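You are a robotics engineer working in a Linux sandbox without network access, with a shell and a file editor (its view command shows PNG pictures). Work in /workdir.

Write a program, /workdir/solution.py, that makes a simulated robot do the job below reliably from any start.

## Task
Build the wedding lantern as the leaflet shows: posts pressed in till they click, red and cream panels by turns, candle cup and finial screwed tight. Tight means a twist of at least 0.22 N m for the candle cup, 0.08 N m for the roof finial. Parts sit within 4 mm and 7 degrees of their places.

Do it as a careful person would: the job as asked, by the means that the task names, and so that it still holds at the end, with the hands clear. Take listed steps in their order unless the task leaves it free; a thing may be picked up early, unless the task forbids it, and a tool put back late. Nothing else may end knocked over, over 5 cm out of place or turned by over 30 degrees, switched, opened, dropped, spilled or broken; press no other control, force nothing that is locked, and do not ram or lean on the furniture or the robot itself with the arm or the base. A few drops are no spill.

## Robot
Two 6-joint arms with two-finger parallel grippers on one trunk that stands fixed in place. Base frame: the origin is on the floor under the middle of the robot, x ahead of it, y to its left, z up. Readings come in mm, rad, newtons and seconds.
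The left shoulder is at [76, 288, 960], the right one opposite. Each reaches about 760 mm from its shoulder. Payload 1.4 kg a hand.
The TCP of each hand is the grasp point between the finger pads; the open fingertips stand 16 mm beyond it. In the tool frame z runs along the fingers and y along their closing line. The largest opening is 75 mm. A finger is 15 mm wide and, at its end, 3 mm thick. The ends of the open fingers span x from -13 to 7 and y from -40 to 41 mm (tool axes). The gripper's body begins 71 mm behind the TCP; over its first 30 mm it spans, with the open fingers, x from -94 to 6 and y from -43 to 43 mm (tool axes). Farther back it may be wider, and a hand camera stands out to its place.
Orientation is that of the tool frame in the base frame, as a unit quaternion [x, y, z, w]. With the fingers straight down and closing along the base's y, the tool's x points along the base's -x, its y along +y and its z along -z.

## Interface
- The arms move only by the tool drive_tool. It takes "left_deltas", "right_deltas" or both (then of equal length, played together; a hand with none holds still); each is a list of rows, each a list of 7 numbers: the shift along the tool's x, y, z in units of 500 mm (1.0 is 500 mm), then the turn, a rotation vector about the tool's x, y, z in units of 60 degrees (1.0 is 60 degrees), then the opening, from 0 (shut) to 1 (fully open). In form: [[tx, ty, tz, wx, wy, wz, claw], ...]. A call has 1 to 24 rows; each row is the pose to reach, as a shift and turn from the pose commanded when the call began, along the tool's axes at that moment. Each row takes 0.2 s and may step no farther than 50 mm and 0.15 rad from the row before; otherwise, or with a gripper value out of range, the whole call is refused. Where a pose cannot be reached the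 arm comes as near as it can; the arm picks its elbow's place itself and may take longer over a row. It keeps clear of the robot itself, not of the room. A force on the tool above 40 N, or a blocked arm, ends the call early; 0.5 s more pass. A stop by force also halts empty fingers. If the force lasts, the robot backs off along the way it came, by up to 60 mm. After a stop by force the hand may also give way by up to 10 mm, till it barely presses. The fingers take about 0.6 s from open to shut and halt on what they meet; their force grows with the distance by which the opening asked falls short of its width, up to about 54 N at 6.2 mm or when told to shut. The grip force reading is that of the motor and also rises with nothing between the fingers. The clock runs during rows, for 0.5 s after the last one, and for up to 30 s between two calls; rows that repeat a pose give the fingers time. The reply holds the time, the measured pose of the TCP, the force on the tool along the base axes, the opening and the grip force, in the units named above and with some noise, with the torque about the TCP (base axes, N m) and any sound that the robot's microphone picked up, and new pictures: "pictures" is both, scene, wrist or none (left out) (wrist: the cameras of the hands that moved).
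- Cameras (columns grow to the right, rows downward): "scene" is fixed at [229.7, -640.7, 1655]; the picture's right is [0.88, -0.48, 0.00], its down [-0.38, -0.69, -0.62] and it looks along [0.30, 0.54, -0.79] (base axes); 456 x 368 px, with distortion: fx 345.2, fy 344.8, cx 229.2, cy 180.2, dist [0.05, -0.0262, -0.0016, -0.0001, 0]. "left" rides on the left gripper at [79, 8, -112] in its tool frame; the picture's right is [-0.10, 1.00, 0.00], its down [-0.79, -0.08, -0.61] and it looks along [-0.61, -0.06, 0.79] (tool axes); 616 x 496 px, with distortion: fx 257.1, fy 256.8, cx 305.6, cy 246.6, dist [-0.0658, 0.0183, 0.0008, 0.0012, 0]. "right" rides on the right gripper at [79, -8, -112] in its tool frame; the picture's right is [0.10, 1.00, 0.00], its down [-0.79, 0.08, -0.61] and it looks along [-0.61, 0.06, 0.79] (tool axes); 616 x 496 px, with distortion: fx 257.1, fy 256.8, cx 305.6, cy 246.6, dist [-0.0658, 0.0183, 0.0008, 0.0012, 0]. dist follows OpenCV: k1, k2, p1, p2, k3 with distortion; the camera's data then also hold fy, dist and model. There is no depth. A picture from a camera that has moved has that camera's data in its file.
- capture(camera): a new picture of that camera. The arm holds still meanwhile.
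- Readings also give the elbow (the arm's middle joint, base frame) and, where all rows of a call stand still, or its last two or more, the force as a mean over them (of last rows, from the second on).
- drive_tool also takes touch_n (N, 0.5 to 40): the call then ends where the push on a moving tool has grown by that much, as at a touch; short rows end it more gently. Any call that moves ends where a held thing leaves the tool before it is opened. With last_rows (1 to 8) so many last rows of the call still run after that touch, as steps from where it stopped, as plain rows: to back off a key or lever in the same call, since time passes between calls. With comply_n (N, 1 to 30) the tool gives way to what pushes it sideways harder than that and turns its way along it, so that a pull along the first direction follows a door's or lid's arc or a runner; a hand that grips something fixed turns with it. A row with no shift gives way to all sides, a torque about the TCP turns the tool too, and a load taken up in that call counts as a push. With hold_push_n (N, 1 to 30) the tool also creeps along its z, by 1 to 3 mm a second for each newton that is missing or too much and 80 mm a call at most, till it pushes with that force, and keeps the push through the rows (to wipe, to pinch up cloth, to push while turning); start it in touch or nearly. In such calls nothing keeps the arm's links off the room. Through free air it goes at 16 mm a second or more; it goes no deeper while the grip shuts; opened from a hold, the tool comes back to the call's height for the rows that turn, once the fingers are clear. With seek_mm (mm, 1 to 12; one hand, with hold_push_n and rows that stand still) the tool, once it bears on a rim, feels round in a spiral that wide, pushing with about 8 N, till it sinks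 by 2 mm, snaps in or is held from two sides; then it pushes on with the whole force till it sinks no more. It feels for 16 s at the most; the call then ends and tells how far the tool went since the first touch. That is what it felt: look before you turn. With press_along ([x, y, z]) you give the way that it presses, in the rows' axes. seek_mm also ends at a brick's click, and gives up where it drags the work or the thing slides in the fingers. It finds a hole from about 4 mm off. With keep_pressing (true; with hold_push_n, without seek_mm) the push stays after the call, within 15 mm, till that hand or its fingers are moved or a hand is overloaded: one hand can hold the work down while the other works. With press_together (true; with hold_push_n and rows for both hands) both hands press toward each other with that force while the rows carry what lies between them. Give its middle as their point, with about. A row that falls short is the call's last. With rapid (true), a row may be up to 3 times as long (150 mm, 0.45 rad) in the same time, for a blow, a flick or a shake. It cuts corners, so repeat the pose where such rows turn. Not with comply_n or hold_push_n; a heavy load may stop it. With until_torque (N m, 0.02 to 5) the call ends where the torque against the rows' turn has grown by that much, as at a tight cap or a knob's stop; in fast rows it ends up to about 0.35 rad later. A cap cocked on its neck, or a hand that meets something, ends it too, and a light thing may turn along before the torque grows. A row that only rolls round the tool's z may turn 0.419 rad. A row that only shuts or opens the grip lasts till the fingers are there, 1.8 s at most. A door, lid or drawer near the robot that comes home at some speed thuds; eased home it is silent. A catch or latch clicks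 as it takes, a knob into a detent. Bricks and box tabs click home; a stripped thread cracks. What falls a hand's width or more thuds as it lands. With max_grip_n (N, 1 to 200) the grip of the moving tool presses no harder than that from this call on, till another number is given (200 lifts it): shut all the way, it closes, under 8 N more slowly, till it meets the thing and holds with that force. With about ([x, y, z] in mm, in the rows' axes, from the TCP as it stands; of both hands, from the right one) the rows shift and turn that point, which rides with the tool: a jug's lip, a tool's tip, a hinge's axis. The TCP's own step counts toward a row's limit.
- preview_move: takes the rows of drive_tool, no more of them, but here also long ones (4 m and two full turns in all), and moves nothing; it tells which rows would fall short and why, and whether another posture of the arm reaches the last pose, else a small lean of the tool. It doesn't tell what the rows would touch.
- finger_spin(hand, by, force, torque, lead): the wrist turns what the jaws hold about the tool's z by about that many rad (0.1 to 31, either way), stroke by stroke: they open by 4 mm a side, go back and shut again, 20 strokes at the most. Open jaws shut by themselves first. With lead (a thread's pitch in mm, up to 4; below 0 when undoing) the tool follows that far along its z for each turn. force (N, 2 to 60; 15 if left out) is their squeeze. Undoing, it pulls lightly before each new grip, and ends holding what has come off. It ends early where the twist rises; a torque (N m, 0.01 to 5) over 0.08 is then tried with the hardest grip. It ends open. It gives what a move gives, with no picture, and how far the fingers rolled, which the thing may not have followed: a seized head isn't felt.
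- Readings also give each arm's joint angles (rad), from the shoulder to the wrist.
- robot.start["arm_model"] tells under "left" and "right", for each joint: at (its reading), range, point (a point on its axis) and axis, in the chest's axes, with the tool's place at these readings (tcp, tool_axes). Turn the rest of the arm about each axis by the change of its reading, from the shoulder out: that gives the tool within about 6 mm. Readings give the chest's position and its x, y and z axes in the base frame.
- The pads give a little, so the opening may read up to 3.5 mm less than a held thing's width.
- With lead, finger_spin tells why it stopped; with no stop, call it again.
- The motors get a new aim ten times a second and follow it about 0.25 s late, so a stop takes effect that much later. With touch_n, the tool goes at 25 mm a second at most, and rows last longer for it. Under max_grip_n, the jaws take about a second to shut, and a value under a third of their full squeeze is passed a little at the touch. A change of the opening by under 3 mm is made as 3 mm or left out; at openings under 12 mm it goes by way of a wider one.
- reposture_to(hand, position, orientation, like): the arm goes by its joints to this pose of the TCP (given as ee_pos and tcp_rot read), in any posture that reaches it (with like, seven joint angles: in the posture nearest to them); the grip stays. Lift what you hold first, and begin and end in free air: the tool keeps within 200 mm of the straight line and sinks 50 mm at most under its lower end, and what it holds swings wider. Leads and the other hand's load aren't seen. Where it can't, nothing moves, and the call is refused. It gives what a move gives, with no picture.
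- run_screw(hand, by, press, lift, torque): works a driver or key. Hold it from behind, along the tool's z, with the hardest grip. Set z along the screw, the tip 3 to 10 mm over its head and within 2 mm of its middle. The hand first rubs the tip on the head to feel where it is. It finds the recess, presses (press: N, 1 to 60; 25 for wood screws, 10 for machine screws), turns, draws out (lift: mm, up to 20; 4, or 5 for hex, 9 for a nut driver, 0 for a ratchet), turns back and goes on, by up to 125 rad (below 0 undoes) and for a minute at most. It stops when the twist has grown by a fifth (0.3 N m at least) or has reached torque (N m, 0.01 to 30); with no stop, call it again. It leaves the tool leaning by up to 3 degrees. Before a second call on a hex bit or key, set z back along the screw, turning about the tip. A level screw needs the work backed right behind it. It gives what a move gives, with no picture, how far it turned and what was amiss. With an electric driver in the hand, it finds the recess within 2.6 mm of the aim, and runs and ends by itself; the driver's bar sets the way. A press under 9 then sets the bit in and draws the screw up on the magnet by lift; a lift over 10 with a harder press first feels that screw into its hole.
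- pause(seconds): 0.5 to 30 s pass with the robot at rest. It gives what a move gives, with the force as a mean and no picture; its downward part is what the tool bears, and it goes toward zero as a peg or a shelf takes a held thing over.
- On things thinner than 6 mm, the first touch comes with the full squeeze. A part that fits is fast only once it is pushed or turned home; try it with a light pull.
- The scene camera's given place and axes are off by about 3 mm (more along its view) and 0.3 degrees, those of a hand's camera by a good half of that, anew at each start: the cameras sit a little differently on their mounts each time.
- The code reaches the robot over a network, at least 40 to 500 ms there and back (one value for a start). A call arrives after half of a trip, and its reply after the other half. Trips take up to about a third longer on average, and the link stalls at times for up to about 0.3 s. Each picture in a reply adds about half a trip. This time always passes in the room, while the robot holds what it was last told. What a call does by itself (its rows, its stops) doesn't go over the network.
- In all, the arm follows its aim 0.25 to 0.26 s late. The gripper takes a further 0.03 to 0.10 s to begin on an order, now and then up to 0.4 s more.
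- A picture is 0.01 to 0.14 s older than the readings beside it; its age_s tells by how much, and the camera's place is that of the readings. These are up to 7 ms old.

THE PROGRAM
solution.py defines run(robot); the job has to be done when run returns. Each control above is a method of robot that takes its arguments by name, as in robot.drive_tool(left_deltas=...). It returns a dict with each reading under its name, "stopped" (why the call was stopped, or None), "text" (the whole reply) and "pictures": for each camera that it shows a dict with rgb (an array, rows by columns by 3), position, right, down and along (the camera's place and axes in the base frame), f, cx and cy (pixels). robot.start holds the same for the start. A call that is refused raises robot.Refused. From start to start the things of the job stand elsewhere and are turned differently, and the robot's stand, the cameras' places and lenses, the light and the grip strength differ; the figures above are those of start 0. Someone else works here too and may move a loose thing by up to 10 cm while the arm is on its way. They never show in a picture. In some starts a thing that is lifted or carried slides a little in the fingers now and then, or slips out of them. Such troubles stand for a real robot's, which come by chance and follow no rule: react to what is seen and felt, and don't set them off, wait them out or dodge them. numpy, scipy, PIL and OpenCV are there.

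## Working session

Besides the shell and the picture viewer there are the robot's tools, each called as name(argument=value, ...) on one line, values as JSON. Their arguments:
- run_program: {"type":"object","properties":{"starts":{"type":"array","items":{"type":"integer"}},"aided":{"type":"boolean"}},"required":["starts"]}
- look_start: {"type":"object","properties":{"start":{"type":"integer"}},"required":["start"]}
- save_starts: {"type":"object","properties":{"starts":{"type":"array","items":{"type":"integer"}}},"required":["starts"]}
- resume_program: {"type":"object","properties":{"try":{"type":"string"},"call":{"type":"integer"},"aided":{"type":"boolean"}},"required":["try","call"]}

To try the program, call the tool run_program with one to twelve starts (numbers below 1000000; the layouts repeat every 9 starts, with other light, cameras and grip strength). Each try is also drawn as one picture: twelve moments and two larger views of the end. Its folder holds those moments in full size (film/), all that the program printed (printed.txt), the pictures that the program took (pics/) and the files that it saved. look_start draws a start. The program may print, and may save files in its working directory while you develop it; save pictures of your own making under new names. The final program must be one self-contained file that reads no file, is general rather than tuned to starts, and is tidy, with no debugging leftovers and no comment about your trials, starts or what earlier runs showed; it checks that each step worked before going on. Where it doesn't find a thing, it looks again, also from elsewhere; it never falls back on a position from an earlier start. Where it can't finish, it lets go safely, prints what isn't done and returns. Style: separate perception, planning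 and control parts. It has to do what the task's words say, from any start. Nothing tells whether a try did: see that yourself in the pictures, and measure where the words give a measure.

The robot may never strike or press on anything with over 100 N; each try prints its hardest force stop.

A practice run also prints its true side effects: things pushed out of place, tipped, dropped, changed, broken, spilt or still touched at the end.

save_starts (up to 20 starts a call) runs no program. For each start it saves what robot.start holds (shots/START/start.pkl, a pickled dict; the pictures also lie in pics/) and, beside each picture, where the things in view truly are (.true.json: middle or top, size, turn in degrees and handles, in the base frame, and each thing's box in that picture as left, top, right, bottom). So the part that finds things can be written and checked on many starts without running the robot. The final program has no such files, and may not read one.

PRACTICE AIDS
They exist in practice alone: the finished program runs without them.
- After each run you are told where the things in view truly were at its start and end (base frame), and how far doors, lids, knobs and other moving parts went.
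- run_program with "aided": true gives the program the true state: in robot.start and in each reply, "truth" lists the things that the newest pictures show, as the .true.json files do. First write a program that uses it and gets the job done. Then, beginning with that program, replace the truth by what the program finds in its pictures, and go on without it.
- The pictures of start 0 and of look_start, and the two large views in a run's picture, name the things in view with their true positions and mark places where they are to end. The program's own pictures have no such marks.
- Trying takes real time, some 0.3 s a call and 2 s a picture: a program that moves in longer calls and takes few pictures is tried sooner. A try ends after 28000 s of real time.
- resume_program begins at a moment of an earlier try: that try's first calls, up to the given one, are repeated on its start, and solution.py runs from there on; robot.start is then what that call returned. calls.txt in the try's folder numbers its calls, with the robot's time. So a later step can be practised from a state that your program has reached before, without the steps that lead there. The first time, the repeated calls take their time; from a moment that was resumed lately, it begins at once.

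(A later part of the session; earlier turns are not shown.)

View /workdir/view/scenes.png

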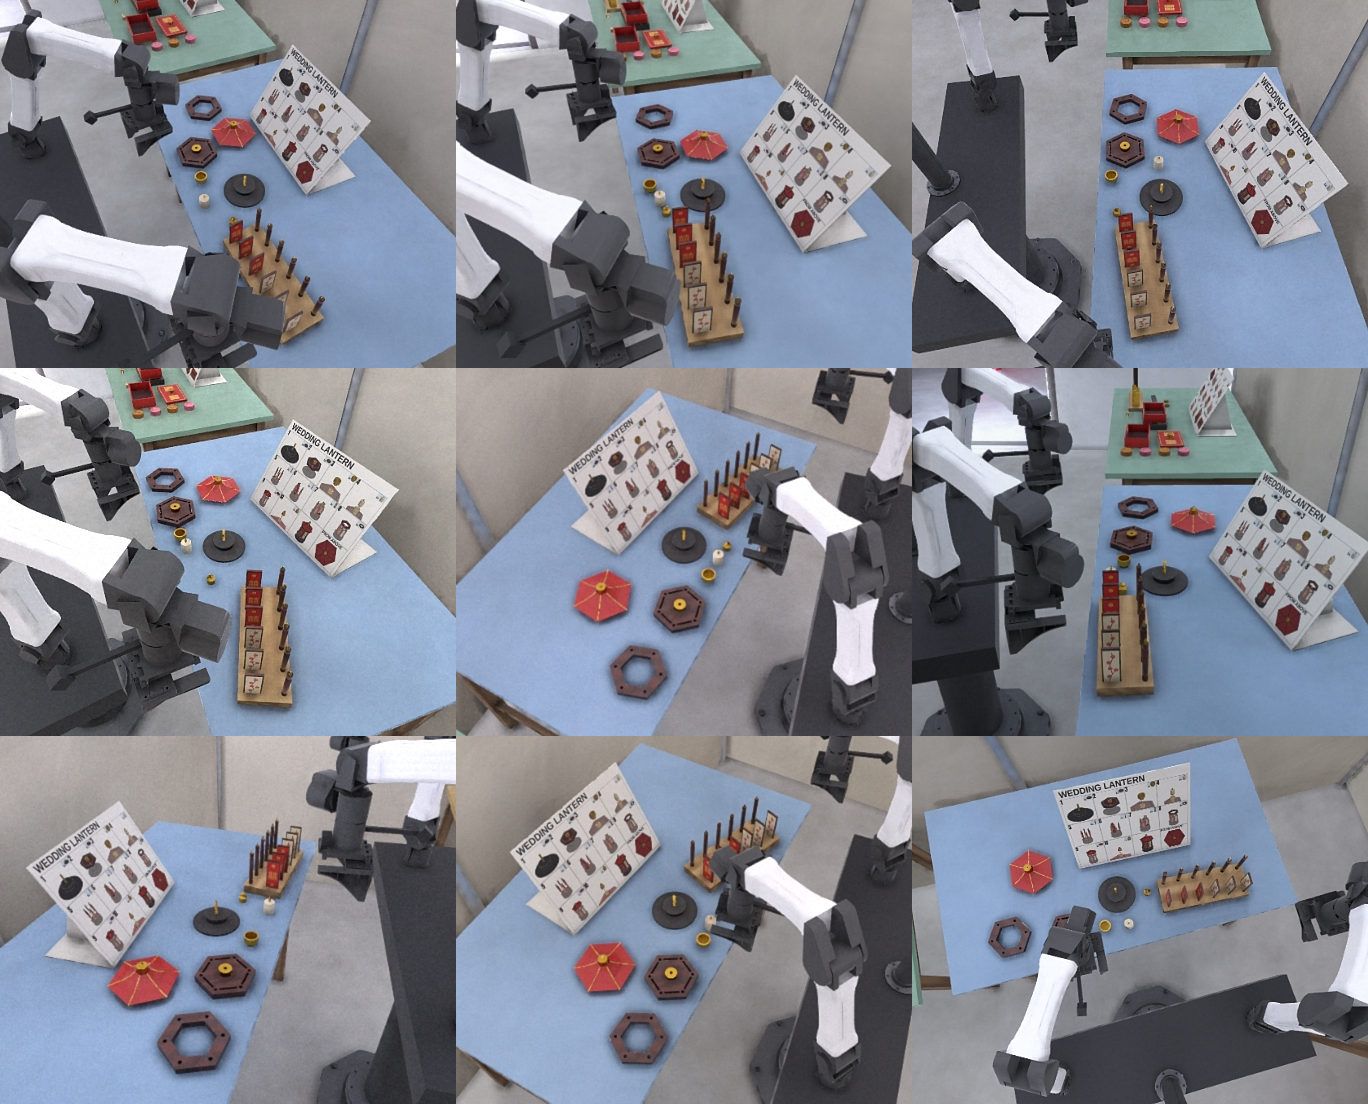

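View /workdir/view/s0.png

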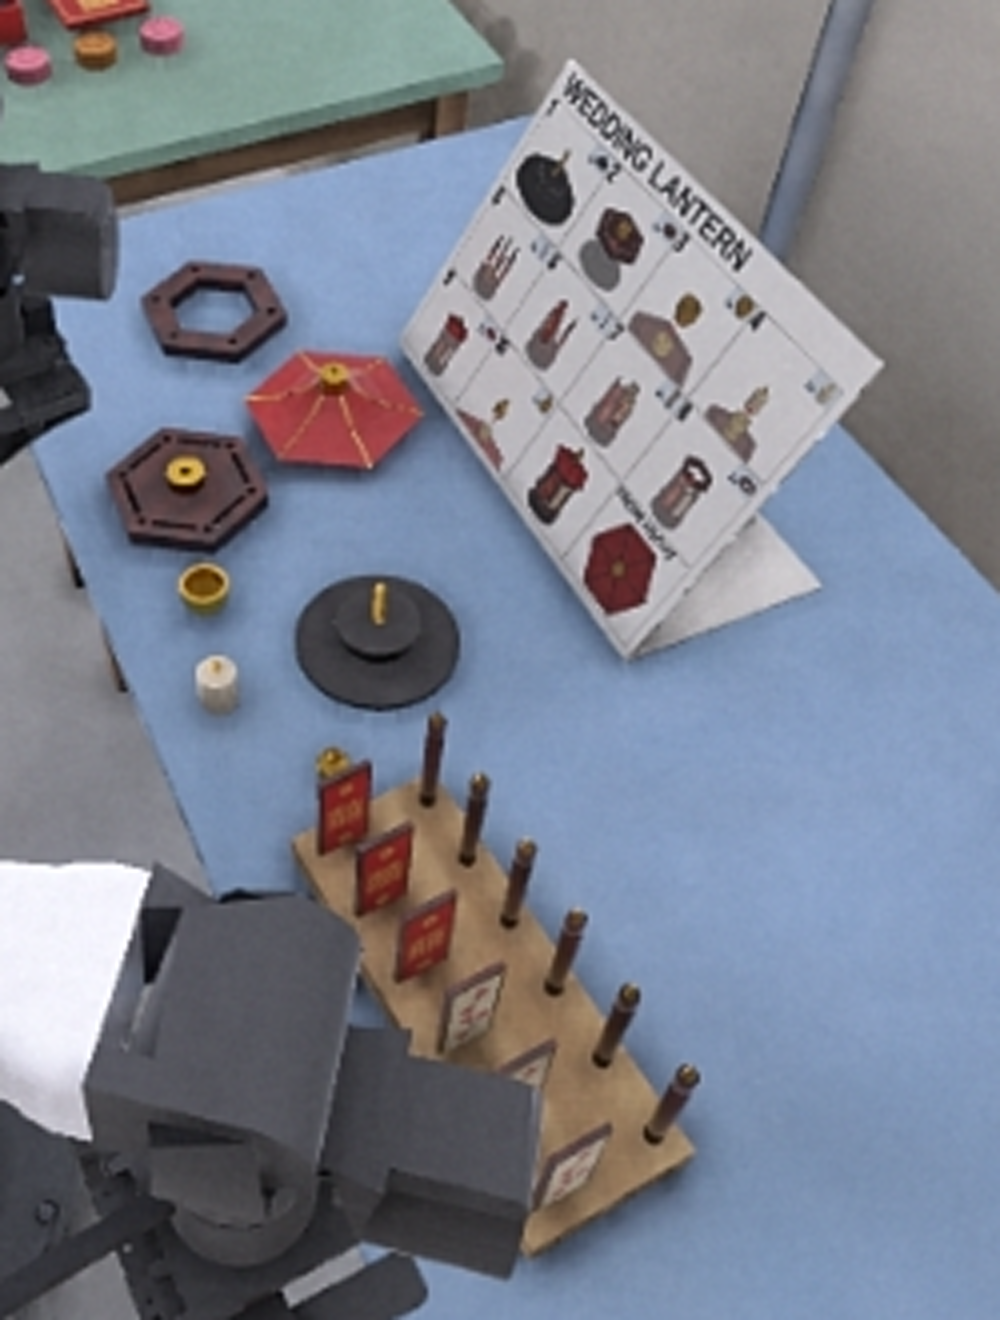

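```bash
cd /workdir; mkdir -p dev; cat > dev/geo.py <<'E'
import numpy as np, cv2, json, pickle
from scipy.spatial.transform import Rotation as Rot
def camK(p): return np.array([[p['f'],0,p['cx']],[0,p['fy'],p['cy']],[0,0,1.]])
def camR(p): return np.array([p['right'],p['down'],p['along']],float).T
def ray(p,uv):
    uv=np.asarray(uv,float).reshape(-1,1,2)
    n=cv2.undistortPoints(uv,camK(p),np.array(p['dist'],float)).reshape(-1,2)
    return np.c_[n,np.ones(len(n))]@camR(p).T
def onz(p,uv,z):
    r=ray(p,uv); o=np.array(p['position'],float)
    return o+r*((z-o[2])/r[:,2])[:,None]
def proj(p,X):
    X=(np.asarray(X,float).reshape(-1,3)-np.array(p['position']))@camR(p)
    return cv2.projectPoints(X,np.zeros(3),np.zeros(3),camK(p),np.array(p['dist'],float))[0].reshape(-1,2)
E
cd dev; python3 -c "
from geo import *
p=json.load(open('../shots/0/pics/000_scene.json'))
print(onz(p,[(250,115),(307,194),(355,176),(244.5,190),(233,222)],740))
for z in (900,950,1000,1050): print(z,onz(p,[(292.5,45),(371,121)],z))
print(onz(p,[(244.5,190),(224,190),(265,190)],745))
for s in range(18):
    d=pickle.load(open(f'../shots/{s}/start.pkl','rb'))
    print(s,d['left_ee_pos'],d['left_tcp_rot'],d['right_ee_pos'],d['right_tcp_rot'],d['chest position'],d['pictures']['scene']['position'],d['pictures']['scene']['rgb'].shape,d['pictures']['left']['f'],d['pictures']['left']['rgb'].shape)
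"
```

```text
[[ 801.96107795  238.27909967  740.        ]
 [ 768.54978903 -181.57423888  740.        ]
 [ 955.30672475 -197.76258367  740.        ]
 [ 597.93053892  -70.11315584  740.        ]
 [ 505.28108852 -159.20580975  740.        ]]
900 [[1059.30008818  358.00399928  900.        ]
 [1023.46159218 -125.88126938  900.        ]]
950 [[1004.35968499  291.86466158  950.        ]
 [ 970.89459932 -159.97522505  950.        ]]
1000 [[ 949.4192818   225.72532388 1000.        ]
 [ 918.32760646 -194.06918072 1000.        ]]
1050 [[ 894.47887861  159.58598618 1050.        ]
 [ 865.7606136  -228.16313639 1050.        ]]
[[ 595.91835018  -73.23111673  745.        ]
 [ 536.90919055  -41.0811326   745.        ]
 [ 654.88235483 -105.35865787  745.        ]]
0 [324.8, 79.8, 960.2] [0.002, 1.0, -0.001, 0.002] [229.4, -494.8, 1027.1] [0.001, 1.0, -0.004, 0.0] [-0.0, -0.1, 959.9] [ 229.7 -640.7 1655. ] (368, 456, 3) 257.1 (496, 616, 3)
1 [322.4, 87.8, 960.3] [0.002, 1.0, -0.004, 0.001] [233.5, -495.1, 959.9] [0.002, 1.0, -0.004, -0.001] [-0.1, 0.0, 960.0] [ 265.5 -770.3 1555. ] (368, 456, 3) 257.1 (496, 616, 3)
2 [287.4, 418.7, 957.9] [-0.001, 1.0, 0.004, -0.003] [277.7, -573.4, 960.1] [0.002, 1.0, -0.004, -0.001] [-0.1, 0.1, 960.0] [ 390.  -707.  1741.7] (368, 456, 3) 257.1 (496, 616, 3)
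3 [273.8, 5.6, 959.9] [0.002, 1.0, 0.0, 0.003] [203.6, -518.0, 1006.4] [0.001, 1.0, -0.005, -0.001] [0.1, -0.0, 960.1] [ 222.  -765.3 1566. ] (368, 456, 3) 257.1 (496, 616, 3)
4 [272.7, 22.6, 960.1] [0.002, 1.0, 0.0, 0.002] [218.0, -508.4, 1015.7] [0.002, 1.0, -0.005, -0.001] [0.1, -0.1, 960.1] [ 269.9  763.9 1935.4] (368, 456, 3) 257.1 (496, 616, 3)
5 [271.6, 34.1, 960.1] [0.002, 1.0, 0.0, 0.002] [209.9, -516.4, 960.5] [0.002, 1.0, -0.002, -0.003] [-0.1, 0.1, 960.1] [  268.7 -1233.   1586.1] (368, 456, 3) 257.1 (496, 616, 3)
6 [260.6, 78.2, 990.0] [0.002, 1.0, -0.003, -0.003] [225.1, -502.3, 960.2] [0.002, 1.0, -0.003, -0.002] [-0.1, 0.1, 960.1] [ 379.9  803.6 1405.4] (368, 456, 3) 257.1 (496, 616, 3)
7 [322.5, 86.1, 960.2] [0.002, 1.0, -0.003, 0.0] [235.4, -490.7, 959.7] [0.001, 1.0, -0.002, -0.004] [0.1, 0.1, 959.9] [ 231.2  722.1 1965.5] (368, 456, 3) 257.1 (496, 616, 3)
8 [307.9, 132.8, 996.7] [0.001, 1.0, 0.0, 0.004] [247.9, -478.4, 1027.2] [0.002, 1.0, -0.004, 0.0] [-0.1, 0.1, 960.1] [ 240.1    7.7 1899.2] (368, 456, 3) 257.1 (496, 616, 3)
9 [322.9, 87.3, 960.4] [0.001, 1.0, -0.001, 0.002] [230.5, -499.0, 959.7] [0.001, 1.0, -0.004, 0.0] [0.0, -0.0, 959.9] [ 389.7  816.8 1413.8] (368, 456, 3) 257.1 (496, 616, 3)
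10 [267.9, 58.1, 960.0] [0.002, 1.0, -0.001, 0.002] [233.5, -495.0, 959.9] [0.002, 1.0, -0.006, 0.0] [-0.0, 0.1, 960.2] [ 283.7 -690.3 1642.2] (368, 456, 3) 257.1 (496, 616, 3)
11 [286.6, 418.4, 957.5] [-0.001, 1.0, 0.004, -0.003] [225.5, -501.8, 959.8] [0.002, 1.0, -0.004, -0.001] [0.2, -0.1, 959.9] [  97.5  329.5 1726.6] (368, 456, 3) 257.1 (496, 616, 3)
12 [300.2, 395.1, 957.4] [-0.002, 1.0, 0.004, -0.001] [203.6, -517.0, 1025.6] [0.002, 1.0, -0.004, -0.002] [0.0, -0.1, 959.9] [ 222.2 -768.4 1600.9] (368, 456, 3) 257.1 (496, 616, 3)
13 [264.6, 66.7, 1005.3] [0.002, 1.0, -0.002, -0.001] [218.2, -507.1, 1022.5] [0.002, 1.0, -0.005, -0.002] [0.2, 0.0, 960.1] [ 370.2  495.5 1716.4] (368, 456, 3) 257.1 (496, 616, 3)
14 [272.6, 27.8, 960.2] [0.002, 1.0, 0.0, 0.002] [210.0, -511.8, 1008.2] [0.001, 1.0, -0.003, -0.002] [-0.1, 0.1, 960.1] [  309.4 -1124.8  1760.4] (368, 456, 3) 257.1 (496, 616, 3)
15 [271.8, 34.4, 960.1] [0.001, 1.0, -0.001, 0.002] [277.5, -573.9, 960.4] [0.002, 1.0, -0.005, -0.001] [0.1, 0.0, 960.0] [ 263.   707.3 1477.4] (368, 456, 3) 257.1 (496, 616, 3)
16 [262.0, 75.3, 1000.1] [0.001, 1.0, -0.003, -0.002] [236.1, -490.3, 1023.0] [0.001, 1.0, -0.006, 0.002] [-0.0, -0.1, 960.0] [ 442.6  711.  1544.7] (368, 456, 3) 257.1 (496, 616, 3)
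17 [266.0, 61.0, 960.2] [0.001, 1.0, -0.003, 0.0] [247.6, -477.7, 980.4] [0.002, 1.0, -0.004, 0.0] [0.1, -0.0, 960.0] [ 238.7  138.4 1881.5] (368, 456, 3) 257.1 (496, 616, 3)
```

```bash
cd /workdir; cat > dev/base.py <<'E'
import numpy as np, cv2, pickle, time
from scipy.spatial.transform import Rotation as Rot
np.set_printoptions(precision=2, suppress=True, linewidth=200)
DOWN = np.array([[-1., 0, 0], [0, 1, 0], [0, 0, -1]])
def rz(a): return Rot.from_euler('z', a, degrees=True).as_matrix()
def ry(a): return Rot.from_euler('y', a, degrees=True).as_matrix()
def down(yaw=0, pitch=0): return rz(yaw) @ ry(-pitch) @ DOWN
LOG = []
class Arm:
    def __init__(s, robot, side):
        s.robot, s.side = robot, side
        s.last = robot.start
        s.p, s.R = s.read()
        s.claw = s.last[side + '_width'] / 75
    def read(s):
        return np.array(s.last[s.side + '_ee_pos'], float), Rot.from_quat(s.last[s.side + '_tcp_rot']).as_matrix()
    def go(s, p=None, R=None, claw=None, step=35, turn=0.13, hold=0, pictures=None, **kw):
        p = s.p if p is None else np.array(p, float)
        R = s.R if R is None else R
        claw = s.claw if claw is None else claw
        while True:
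            d = s.R.T @ (p - s.p); w = Rot.from_matrix(s.R.T @ R).as_rotvec()
            n = max(1, int(np.ceil(max(np.linalg.norm(d) / step, np.linalg.norm(w) / turn))))
            m = min(n, 24 - hold)
            rows = [list(d * k / n / 500) + list(w * k / n / (np.pi / 3)) + [claw] for k in range(1, m + 1)]
            rows += [rows[-1]] * hold
            a = dict(kw); a[s.side + '_deltas'] = [[float(x) for x in r] for r in rows]
            if pictures and m == n: a['pictures'] = pictures
            s.last = s.robot.drive_tool(**a)
            s.p = s.p + s.R @ d * m / n; s.R = s.R @ Rot.from_rotvec(w * m / n).as_matrix(); s.claw = claw
            q, Q = s.read()
            print(s.side, 't', s.last['time_s'], 'cmd', s.p, 'err', q - s.p, np.degrees(Rot.from_matrix(Q @ s.R.T).as_rotvec()), 'F', s.last[s.side + '_wrist_force'], 'w', s.last[s.side + '_width'], s.last['stopped'])
            LOG.append(dict(reply=s.last, p=s.p, R=s.R, side=s.side))
            if s.last['stopped']:
                print(s.last['text']); s.p, s.R = q, Q
                return s.last
            if m == n: return s.last
def dump(name='log.pkl'):
    pickle.dump(LOG, open(name, 'wb'))
E
cat > dev/e1.py <<'E'
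def run(robot):
    L = Arm(robot, 'left'); Rr = Arm(robot, 'right')
    print(robot.start.keys())
    L.go([450, 100, 1000], down(0, 0), pictures='both')
    print(L.last['text'])
    L.go([650, 30, 1030], down(0, 50), pictures='both')
    for y in (160, 30, -90):
        L.go([770, y, 1020], down(0, 55), pictures='wrist')
        L.go([740, y, 920], down(0, 55), pictures='wrist')
        L.go([700, y, 1020], down(0, 55))
    L.go([500, 150, 1000], down(0, 0))
    L.go([540, 154, 850], down(0, 0), pictures='wrist')
    L.go([500, 154, 820], down(0, 0), pictures='wrist')
    L.go([660, 361, 850], down(0, 0), pictures='wrist')
    L.go([690, 180, 880], down(0, 0), pictures='wrist')
    L.go([590, -70, 880], down(0, 0), pictures='wrist')
    L.go([490, 0, 850], down(0, 0), pictures='wrist')
    L.go([400, 200, 1000], down(0, 0))
    Rr.go([450, -400, 1000], down(0, 0), pictures='wrist')
    Rr.go([530, -300, 930], down(0, 0), pictures='wrist')
    Rr.go([490, -150, 930], down(0, 0), pictures='wrist')
    Rr.go([490, -110, 830], down(0, 0), pictures='wrist')
    Rr.go([490, -110, 1000], down(0, 0), pictures='both')
    dump()
E
cat dev/base.py dev/e1.py > solution.py
```

```text
(no output)
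```

run_program(starts=[0], aided=true)

```text
start 0: the program ran to its end; ended at 38 s after 24 calls; force stops 0; side effects: none; picture: runs/002_start0/film.png
truly, at the start (base frame, mm): lantern deck middle [533.0, 154.0, 756.0], turned -98.0 degrees; battery candle middle [460.0, -56.0, 768.0], turned -119.0 degrees; wedding panel middle [477.0, -225.0, 803.0], turned -90.0 degrees; blossom panel middle [476.0, -387.0, 803.0], turned -90.0 degrees; wedding panel middle [477.0, -279.0, 803.0], turned -90.0 degrees; blossom panel middle [476.0, -441.0, 803.0], turned -90.0 degrees; wedding panel middle [476.0, -333.0, 803.0], turned -90.0 degrees; blossom panel middle [475.0, -495.0, 803.0], turned -90.0 degrees; lantern crown middle [661.0, 361.0, 748.0], turned -98.0 degrees; lantern roof middle [696.0, 180.0, 772.0], turned -96.0 degrees; candle cup middle [493.0, 36.0, 754.0], turned -108.0 degrees; lantern post middle [548.0, -226.0, 818.0], turned -90.0 degrees; lantern post middle [548.0, -280.0, 818.0], turned -90.0 degrees; lantern post middle [547.0, -334.0, 818.0], turned -90.0 degrees; lantern post middle [547.0, -388.0, 818.0], turned -90.0 degrees; lantern post middle [547.0, -442.0, 818.0], turned -90.0 degrees
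truly, at the end (base frame, mm): lantern deck middle [533.0, 154.0, 756.0], turned -98.0 degrees; battery candle middle [460.0, -56.0, 768.0], turned -119.0 degrees; wedding panel middle [477.0, -225.0, 803.0], turned -90.0 degrees; blossom panel middle [476.0, -387.0, 803.0], turned -90.0 degrees; wedding panel middle [477.0, -279.0, 803.0], turned -90.0 degrees; blossom panel middle [476.0, -441.0, 803.0], turned -90.0 degrees; wedding panel middle [476.0, -333.0, 803.0], turned -90.0 degrees; blossom panel middle [475.0, -495.0, 803.0], turned -90.0 degrees; lantern crown middle [661.0, 361.0, 748.0], turned -98.0 degrees; lantern roof middle [696.0, 180.0, 772.0], turned -96.0 degrees; candle cup middle [493.0, 36.0, 754.0], turned -108.0 degrees; lantern post middle [548.0, -226.0, 818.0], turned -90.0 degrees; lantern post middle [548.0, -280.0, 818.0], turned -90.0 degrees; lantern post middle [547.0, -334.0, 818.0], turned -90.0 degrees; lantern post middle [547.0, -388.0, 818.0], turned -90.0 degrees; lantern post middle [547.0, -442.0, 818.0], turned -90.0 degrees
26 -0.31  0.01] F [0.0, 0.3, 0.8] w 75.0 None
left t 5.0 cmd [ 770.  160. 1020.] err [-80.6 -28.1 -16.6] [-0.11  0.38  0.46] F [-0.2, 0.0, -0.1] w 75.0 None
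left t 6.3 cmd [740. 160. 920.] err [-81.5 -29.8 -18. ] [-0.05  0.74  0.1 ] F [6.7, -1.6, -0.3] w 75.0 None
left t 7.7 cmd [ 700.  160. 1020.] err [-79.8 -30.4 -18.2] [-0.    0.59 -0.  ] F [6.0, -2.9, 0.8] w 75.0 None
left t 8.9 cmd [ 770.   30. 1020.] err [-112.2   28.3  -15.9] [-0.1   0.23 -0.05] F [-1.9, 0.7, -0.2] w 75.0 None
left t 10.1 cmd [740.  30. 920.] err [-110.9   30.6  -16.2] [-0.1   0.74 -0.05] F [3.8, -1.5, -0.6] w 75.0 None
left t 11.7 cmd [ 700.   30. 1020.] err [-111.4   29.3  -16.8] [-0.05  0.74 -0.15] F [-0.3, 0.8, -2.4] w 75.0 None
left t 13.0 cmd [ 770.  -90. 1020.] err [-148.6   91.   -14.3] [-0.25  0.33 -0.26] F [-2.7, 1.2, 0.5] w 75.0 None
left t 14.2 cmd [740. -90. 920.] err [-148.3   90.   -14.8] [-0.2   0.59 -0.11] F [4.3, -2.6, 0.2] w 75.0 None
left t 15.6 cmd [ 700.  -90. 1020.] err [-147.6   91.7  -15.5] [-0.15  0.74 -0.21] F [0.3, 1.0, -1.9] w 75.0 None
left t 18.0 cmd [ 500.  150. 1000.] err [-147.1   90.7  -14.6] [0.11 0.46 0.23] F [3.3, -1.3, 0.6] w 75.0 None
left t 19.6 cmd [540. 154. 850.] err [-149.6   90.2  -13.7] [0.11 0.11 0.23] F [-1.2, -0.4, 1.1] w 75.0 None
left t 20.6 cmd [500. 154. 820.] err [-151.1   91.5  -14.5] [0.11 0.34 0.  ] F [3.2, 0.1, -0.8] w 75.0 None
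left t 22.8 cmd [660. 361. 850.] err [-149.4   91.7  -15.8] [0.23 0.23 0.34] F [-5.8, -2.1, -0.2] w 75.0 None
left t 24.4 cmd [690. 180. 880.] err [-137.5  132.1  -25.7] [ 0.23 -4.81  0.  ] F [-4.8, 0.5, -1.7] w 75.0 None
left t 26.7 cmd [590. -70. 880.] err [-158.1  129.9  -23. ] [-0.46  0.46 -0.  ] F [-6.9, 3.9, -0.3] w 75.0 None
left t 28.1 cmd [490.   0. 850.] err [-159.3  130.3  -22.6] [-0.23  0.34  0.11] F [4.6, -3.2, 0.2] w 75.0 None
left t 30.3 cmd [ 400.  200. 1000.] err [-157.6  132.2  -24.2] [0.34 0.34 0.11] F [1.3, 0.3, -1.3] w 75.0 None
right t 32.1 cmd [ 450. -400. 1000.] err [-58.2 -26.8   5.2] [-0.69 -1.95  0.11] F [-4.5, 1.7, -3.2] w 75.0 None
right t 33.7 cmd [ 530. -300.  930.] err [-62.1 -26.9   5.4] [-0.11 -0.69  0.11] F [-6.7, 0.2, -1.4] w 75.0 None
right t 35.3 cmd [ 490. -150.  930.] err [-63.2 -27.8   4.7] [-0.11 -0.23  0.11] F [6.2, 1.2, 0.4] w 75.0 None
right t 36.7 cmd [ 490. -110.  830.] err [-63.  -26.3   6.3] [ 0.   -0.34  0.  ] F [0.1, -0.5, 1.9] w 75.0 None
right t 38.3 cmd [ 490. -110. 1000.] err [-52.3 -21.3 -30.3] [ 1.15 -3.32  0.11] F [1.0, 0.2, -0.5] w 75.0 None
```

```bash
cd /workdir/runs/002_start0; ls . pics film; head -60 printed.txt; head -30 calls.txt | cut -c1-300
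```

```text
.:
calls.txt
film
film.png
log.pkl
pics
printed.txt
solution.py

film:
00_0s.png
01_1s.png
02_3s.png
03_3s.png
04_9s.png
05_14s.png
06_20s.png
07_27s.png
08_32s.png
09_32s.png
10_38s.png
11_38s.png

pics:
000_left.json
000_left.png
000_right.json
000_right.png
000_scene.json
000_scene.png
001_left.json
001_left.png
001_scene.json
001_scene.png
002_left.json
002_left.png
002_scene.json
002_scene.png
003_left.json
003_left.png
004_left.json
004_left.png
006_left.json
006_left.png
008_left.json
008_left.png
010_left.json
010_left.png
011_left.json
011_left.png
015_left.json
015_left.png
017_left.json
017_left.png
018_left.json
018_left.png
019_left.json
019_left.png
020_left.json
020_left.png
022_left.json
022_left.png
024_right.json
024_right.png
026_right.json
026_right.png
027_right.json
027_right.png
028_right.json
028_right.png
029_right.json
029_right.png
029_scene.json
029_scene.png
dict_keys(['stopped', 'text', 'time_s', 'left_ee_pos', 'left_tcp_rot', 'left_wrist_force', 'left_moment', 'left_width', 'left_grasp_force', 'left_joint angles', 'left_elbow', 'right_ee_pos', 'right_tcp_rot', 'right_wrist_force', 'right_moment', 'right_width', 'right_grasp_force', 'right_joint angles', 'right_elbow', 'chest position', 'chest axes', 'truth', 'pictures', 'arm_model'])
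left t 1.2 cmd [ 450.  100. 1000.] err [-50.2 -12.7 -20.3] [-1.15 -2.29 -0.  ] F [-4.3, 2.3, -3.4] w 75.0 None
time_s: 1.2
left_ee_pos: [399.8, 87.3, 979.7]
left_tcp_rot: [0.0, 1.0, -0.01, 0.02]
left_wrist_force: [-4.3, 2.3, -3.4]
left_moment: [-0.13, -0.25, 0.04]
left_width: 75.0
left_grasp_force: 0.1
left_joint angles: [0.508, 0.658, 0.0, 0.944, 1.496, 1.573, 0.506]
left_elbow: [218.9, 211.9, 1168.8]
left hand out of reach, approached as far as the arm can: row 3 (row 3: joint 4 at its end (1 is at the shoulder); short by 28.0 mm and 0.0 rad)
right_ee_pos: [229.5, -494.9, 1027.1]
right_tcp_rot: [0.001, 1.0, -0.005, 0.0]
right_wrist_force: [-0.3, -0.4, 0.4]
right_moment: [-0.01, -0.03, -0.02]
right_width: 75.0
right_grasp_force: 0.2
right_joint angles: [-0.737, 0.072, 0.0, 1.562, 1.499, 1.578, -0.735]
right_elbow: [88.8, -326.0, 1223.1]
left joints allow a turn about the tool's z of: [0.175, -1.571]
chest position: [-0.0, -0.1, 959.9]
chest axes: [[1.0, 0.0, 0.0], [0.0, 1.0, 0.0], [0.0, 0.0, 1.0]]
left t 3.2 cmd [ 650.   30. 1030.] err [-58.3  -8.1 -16.6] [-0.26 -0.31  0.01] F [0.0, 0.3, 0.8] w 75.0 None
left t 5.0 cmd [ 770.  160. 1020.] err [-80.6 -28.1 -16.6] [-0.11  0.38  0.46] F [-0.2, 0.0, -0.1] w 75.0 None
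left t 6.3 cmd [740. 160. 920.] err [-81.5 -29.8 -18. ] [-0.05  0.74  0.1 ] F [6.7, -1.6, -0.3] w 75.0 None
left t 7.7 cmd [ 700.  160. 1020.] err [-79.8 -30.4 -18.2] [-0.    0.59 -0.  ] F [6.0, -2.9, 0.8] w 75.0 None
left t 8.9 cmd [ 770.   30. 1020.] err [-112.2   28.3  -15.9] [-0.1   0.23 -0.05] F [-1.9, 0.7, -0.2] w 75.0 None
left t 10.1 cmd [740.  30. 920.] err [-110.9   30.6  -16.2] [-0.1   0.74 -0.05] F [3.8, -1.5, -0.6] w 75.0 None
left t 11.7 cmd [ 700.   30. 1020.] err [-111.4   29.3  -16.8] [-0.05  0.74 -0.15] F [-0.3, 0.8, -2.4] w 75.0 None
left t 13.0 cmd [ 770.  -90. 1020.] err [-148.6   91.   -14.3] [-0.25  0.33 -0.26] F [-2.7, 1.2, 0.5] w 75.0 None
left t 14.2 cmd [740. -90. 920.] err [-148.3   90.   -14.8] [-0.2   0.59 -0.11] F [4.3, -2.6, 0.2] w 75.0 None
left t 15.6 cmd [ 700.  -90. 1020.] err [-147.6   91.7  -15.5] [-0.15  0.74 -0.21] F [0.3, 1.0, -1.9] w 75.0 None
left t 18.0 cmd [ 500.  150. 1000.] err [-147.1   90.7  -14.6] [0.11 0.46 0.23] F [3.3, -1.3, 0.6] w 75.0 None
left t 19.6 cmd [540. 154. 850.] err [-149.6   90.2  -13.7] [0.11 0.11 0.23] F [-1.2, -0.4, 1.1] w 75.0 None
left t 20.6 cmd [500. 154. 820.] err [-151.1   91.5  -14.5] [0.11 0.34 0.  ] F [3.2, 0.1, -0.8] w 75.0 None
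left t 22.8 cmd [660. 361. 850.] err [-149.4   91.7  -15.8] [0.23 0.23 0.34] F [-5.8, -2.1, -0.2] w 75.0 None
left t 24.4 cmd [690. 180. 880.] err [-137.5  132.1  -25.7] [ 0.23 -4.81  0.  ] F [-4.8, 0.5, -1.7] w 75.0 None
left t 26.7 cmd [590. -70. 880.] err [-158.1  129.9  -23. ] [-0.46  0.46 -0.  ] F [-6.9, 3.9, -0.3] w 75.0 None
left t 28.1 cmd [490.   0. 850.] err [-159.3  130.3  -22.6] [-0.23  0.34  0.11] F [4.6, -3.2, 0.2] w 75.0 None
left t 30.3 cmd [ 400.  200. 1000.] err [-157.6  132.2  -24.2] [0.34 0.34 0.11] F [1.3, 0.3, -1.3] w 75.0 None
right t 32.1 cmd [ 450. -400. 1000.] err [-58.2 -26.8   5.2] [-0.69 -1.95  0.11] F [-4.5, 1.7, -3.2] w 75.0 None
right t 33.7 cmd [ 530. -300.  930.] err [-62.1 -26.9   5.4] [-0.11 -0.69  0.11] F [-6.7, 0.2, -1.4] w 75.0 None
right t 35.3 cmd [ 490. -150.  930.] err [-63.2 -27.8   4.7] [-0.11 -0.23  0.11] F [6.2, 1.2, 0.4] w 75.0 None
right t 36.7 cmd [ 490. -110.  830.] err [-63.  -26.3   6.3] [ 0.   -0.34  0.  ] F [0.1, -0.5, 1.9] w 75.0 None
right t 38.3 cmd [ 490. -110. 1000.] err [-52.3 -21.3 -30.3] [ 1.15 -3.32  0.11] F [1.0, 0.2, -0.5] w 75.0 None
1 1.2 s drive_tool
2 3.2 s drive_tool
3 5.0 s drive_tool
4 6.3 s drive_tool
5 7.7 s drive_tool
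6 8.9 s drive_tool
7 10.1 s drive_tool
8 11.7 s drive_tool
9 13.0 s drive_tool
10 14.2 s drive_tool
11 15.6 s drive_tool
12 18.0 s drive_tool
13 19.6 s drive_tool
14 20.6 s drive_tool
15 22.8 s drive_tool
16 24.4 s drive_tool
17 26.7 s drive_tool
18 28.1 s drive_tool
19 30.3 s drive_tool
20 32.1 s drive_tool
21 33.7 s drive_tool
22 35.3 s drive_tool
23 36.7 s drive_tool
24 38.3 s drive_tool
```

View /workdir/runs/002_start0/film.png

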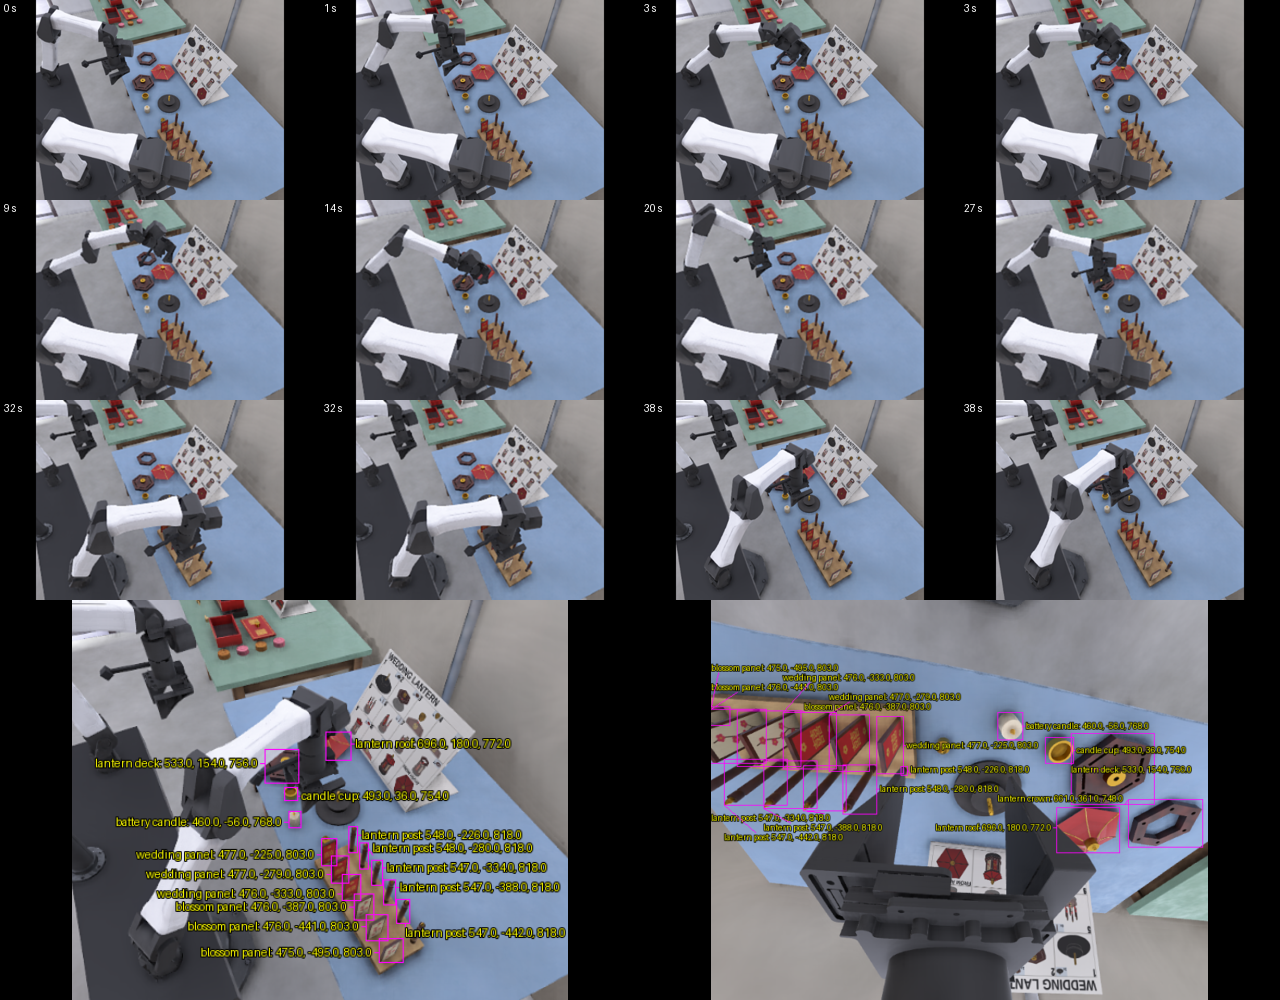

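```bash
cd /workdir/runs/002_start0/pics; python3 -c "
import cv2, numpy as np
ims=[cv2.imread(f'{n:03d}_left.png')[::-1,::-1] for n in (2,3,4,6,8,10)]
cv2.imwrite('/workdir/view/a.png',np.vstack([np.hstack(ims[:3]),np.hstack(ims[3:])]))
"
```

```text
(no output)
```

View /workdir/view/a.png

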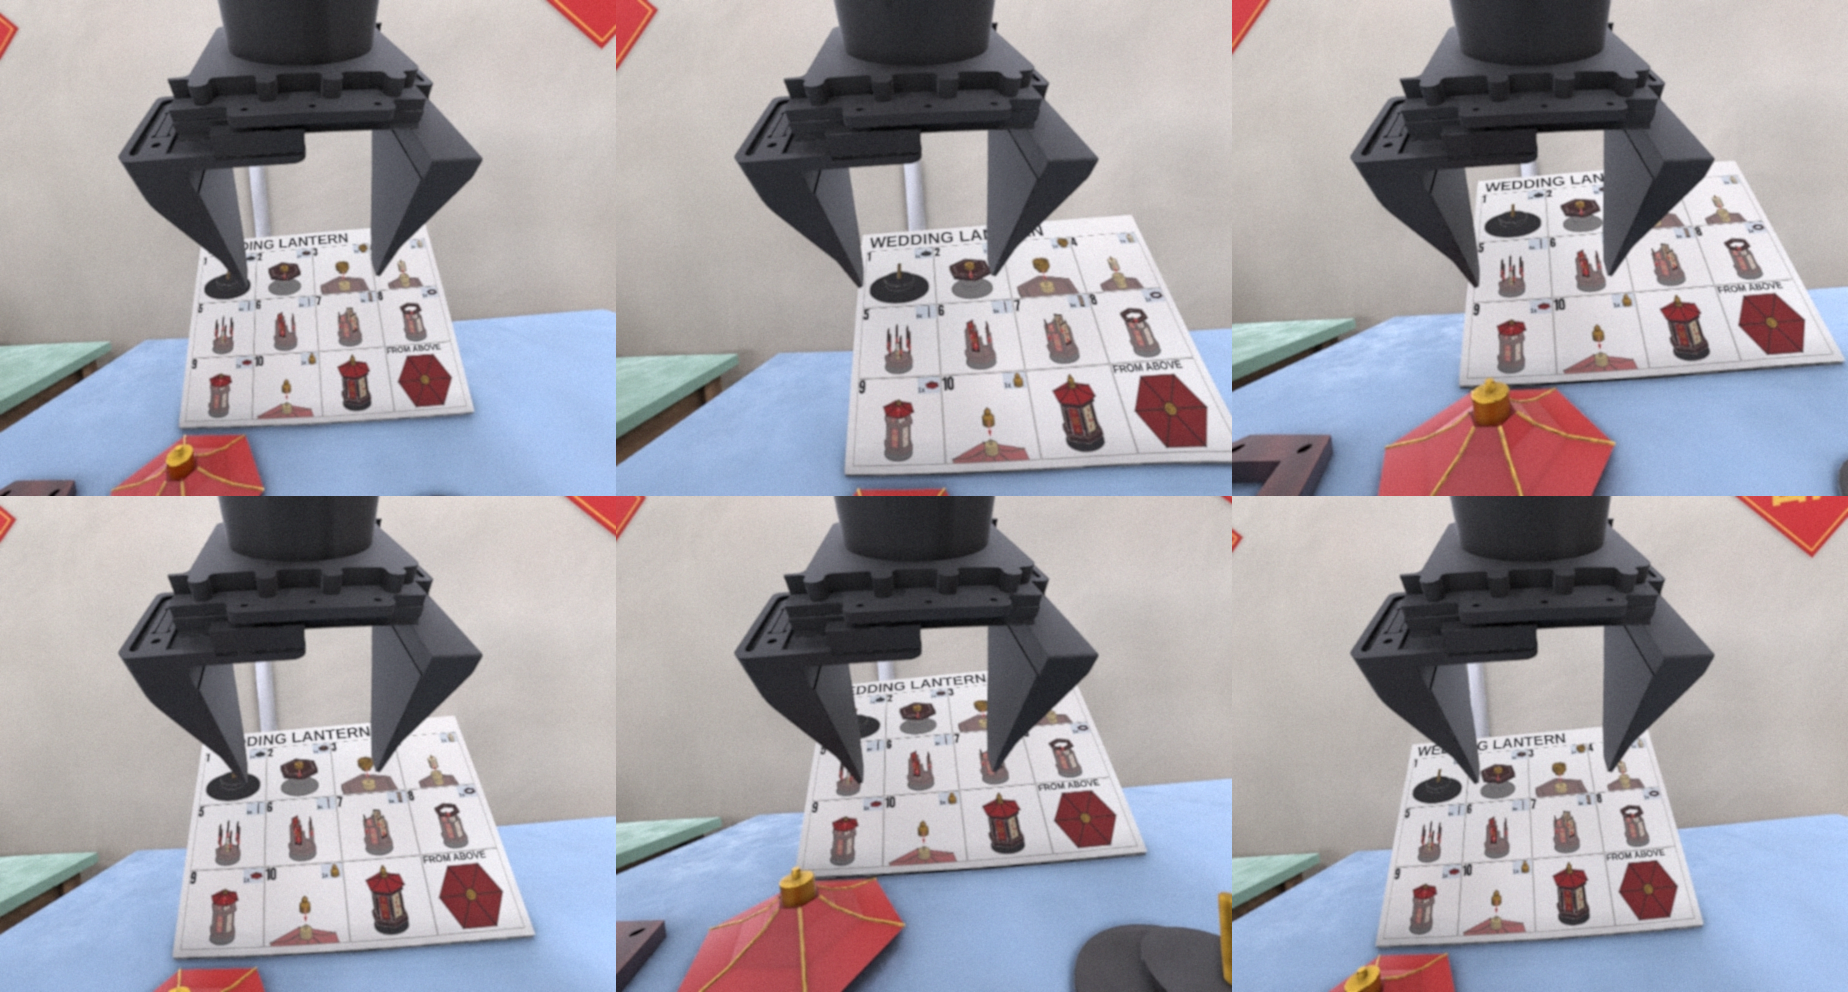

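```bash
cd /workdir/runs/002_start0/pics; python3 -c "
import cv2, numpy as np
ims=[cv2.imread(n+'.png')[::-1,::-1] for n in ('018_left','019_left','020_left','026_right','027_right','028_right')]
cv2.imwrite('/workdir/view/a.png',np.vstack([np.hstack(ims[:3]),np.hstack(ims[3:])]))
"
cd /workdir/dev; cat > kin.py <<'E'
import numpy as np, pickle
from scipy.spatial.transform import Rotation as Rot
np.set_printoptions(precision=3, suppress=True, linewidth=200)
def fk(m,q):
    R=np.eye(3); t=np.zeros(3)
    for a,p,ax,qq in zip(m['at'],m['point'],m['axis'],q):
        ax=np.array(ax,float)
        if not ax.any(): continue
        Q=Rot.from_rotvec(ax/np.linalg.norm(ax)*(qq-a)).as_matrix(); p=np.array(p)
        t=t+R@(p-Q@p); R=R@Q
    return t+R@np.array(m['tcp']), R@np.array(m['tool_axes']).T
if __name__=='__main__':
    for s in (0,5):
      d=pickle.load(open(f'../shots/{s}/start.pkl','rb'))
      for side in ('left','right'):
        m=d['arm_model'][side]
        q0=np.array([0,0,0,np.pi/2,0,np.pi/2,0])
        R=np.eye(3); t=np.zeros(3)
        for a,p,ax,qq in zip(m['at'],m['point'],m['axis'],q0):
            ax=np.array(ax,float)
            if not ax.any(): continue
            print(t+R@np.array(p), R@ax)
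            Q=Rot.from_rotvec(ax/np.linalg.norm(ax)*(qq-a)).as_matrix(); p=np.array(p)
            t=t+R@(p-Q@p); R=R@Q
        print(fk(m,q0))
    log=pickle.load(open('../runs/002_start0/log.pkl','rb'))
    d=pickle.load(open(f'../shots/0/start.pkl','rb'))
    for e in log:
        r=e['reply']; sd=e['side']
        p,R=fk(d['arm_model'][sd],r[sd+'_joint angles'])
        print(np.array(r[sd+'_joint angles']),p+[0,0,960]-r[sd+'_ee_pos'],np.degrees(Rot.from_matrix(R@Rot.from_quat(r[sd+'_tcp_rot']).as_matrix().T).as_rotvec()))
E
python3 kin.py
```

```text
[ 60.  300.  -40.9] [ 0.  0. -1.]
[ 80.006 300.025   0.   ] [-0.  1.  0.]
[ 79.997 299.925 263.957] [-0.  1. -0.]
[325.03  299.978 324.052] [-0.  1. -0.]
[399.01  299.995 363.508] [-0. -0.  1.]
[434.331 300.045 323.997] [-1.  0. -0.]
(array([565.368, 299.965, 280.007]), array([[ 0., -0.,  1.],
       [ 0.,  1., -0.],
       [-1.,  0.,  0.]]))
[  60.  -300.   -40.9] [0. 0. 1.]
[  79.965 -299.992    0.   ] [0. 1. 0.]
[  79.997 -300.009  263.988] [ 0.  1. -0.]
[ 325.016 -299.924  323.994] [ 0.  1. -0.]
[ 399.073 -299.984  363.515] [-0. -0. -1.]
[ 434.319 -300.001  323.982] [ 1. -0. -0.]
(array([ 565.321, -300.02 ,  279.972]), array([[-0.,  0.,  1.],
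       [-0.,  1., -0.],
       [-1., -0., -0.]]))
[ 60.  300.  -40.9] [ 0.  0. -1.]
[ 80.017 299.924  -0.   ] [0. 1. 0.]
[ 80.009 299.958 264.033] [0. 1. 0.]
[324.99  299.935 323.939] [ 0.  1. -0.]
[399.008 299.989 363.537] [ 0. -0.  1.]
[434.291 299.921 323.967] [-1.  0.  0.]
(array([565.224, 299.91 , 279.967]), array([[-0.,  0.,  1.],
       [ 0.,  1., -0.],
       [-1.,  0., -0.]]))
[  60.  -300.   -40.9] [0. 0. 1.]
[  79.965 -299.966   -0.   ] [0. 1. 0.]
[  79.983 -299.96   264.014] [0. 1. 0.]
[ 324.982 -299.945  323.994] [0. 1. 0.]
[ 398.996 -299.967  363.549] [ 0. -0. -1.]
[ 434.284 -300.04   324.044] [1. 0. 0.]
(array([ 565.215, -299.99 ,  280.023]), array([[ 0., -0.,  1.],
       [-0.,  1.,  0.],
       [-1., -0.,  0.]]))
[0.508 0.658 0.    0.944 1.496 1.573 0.506] [-0.326 -0.318 -0.258] [ 0.043  0.045 -0.116]
[0.571 0.852 0.    0.67  0.827 1.997 0.393] [-0.164  0.128  0.265] [-0.008  0.043  0.014]
[0.314 1.098 0.    0.305 0.81  1.829 0.192] [-0.166 -0.143  0.432] [-0.042  0.    -0.093]
[0.333 0.826 0.    1.225 0.171 1.841 0.201] [ 0.333  0.673 -0.737] [ 0.041 -0.002  0.026]
[0.361 0.607 0.    1.194 0.422 1.862 0.216] [0.143 0.21  0.161] [-0.004 -0.042 -0.019]
[0.459 1.087 0.    0.319 0.831 1.939 0.279] [0.139 0.347 0.55 ] [-0.048 -0.021 -0.003]
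[0.48  0.829 0.    1.201 0.222 1.953 0.295] [-0.042 -0.32   0.28 ] [ 0.04   0.009 -0.047]
[0.52  0.623 0.    1.152 0.487 1.983 0.323] [-0.01   0.071  0.266] [-0.084 -0.006  0.03 ]
[0.583 1.091 0.    0.295 0.885 2.03  0.365] [0.216 0.065 0.544] [-0.098 -0.048 -0.01 ]
[0.618 0.831 0.    1.187 0.272 2.058 0.393] [-0.253 -0.547 -0.405] [ 0.022  0.012 -0.022]
[0.66  0.646 0.    1.101 0.562 2.089 0.426] [ 0.285  0.204 -0.271] [0.033 0.032 0.102]
[0.173 0.276 0.    1.489 1.384 1.571 0.178] [0.134 0.178 0.236] [-0.031 -0.045  0.053]
[0.148 0.527 0.    1.742 0.874 1.573 0.152] [0.216 0.103 0.073] [ 0.02  -0.056 -0.005]
[0.162 0.461 0.    1.993 0.696 1.571 0.164] [ 0.005 -0.002 -0.273] [-0.027  0.127  0.11 ]
[-0.298  1.206  0.     0.524  1.414  1.576 -0.293] [-0.241 -0.209  0.299] [ 0.015 -0.015 -0.062]
[-0.023  1.243  0.     0.36   1.456  1.573 -0.023] [ 0.028  0.574 -0.283] [0.004 0.083 0.001]
[0.52  0.916 0.    0.988 1.239 1.56  0.52 ] [-0.053 -0.097  0.367] [-0.042 -0.082 -0.004]
[0.492 0.475 0.    1.866 0.805 1.564 0.494] [-0.269 -0.228 -0.155] [ 0.002  0.062 -0.004]
[-0.136 -0.161  0.     1.99   1.316  1.576 -0.136] [ 0.438 -0.33   0.122] [-0.077 -0.114 -0.12 ]
[-0.325  0.476  0.     1.126  1.503  1.573 -0.326] [-0.15  -0.217  0.122] [-0.103  0.007 -0.063]
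[-0.059  0.742  0.     0.983  1.405  1.571 -0.061] [-0.214  0.083  0.032] [ 0.06   0.03  -0.001]
[0.291 0.63  0.    1.171 1.337 1.574 0.29 ] [-0.057  0.204  0.611] [-0.006 -0.017 -0.059]
[0.38  0.752 0.    1.367 1.018 1.574 0.38 ] [-0.526 -0.34  -0.548] [-0.077  0.034 -0.002]
[0.382 0.714 0.    0.887 1.48  1.574 0.38 ] [-0.043  0.016 -0.025] [-0.029  0.034 -0.008]
```

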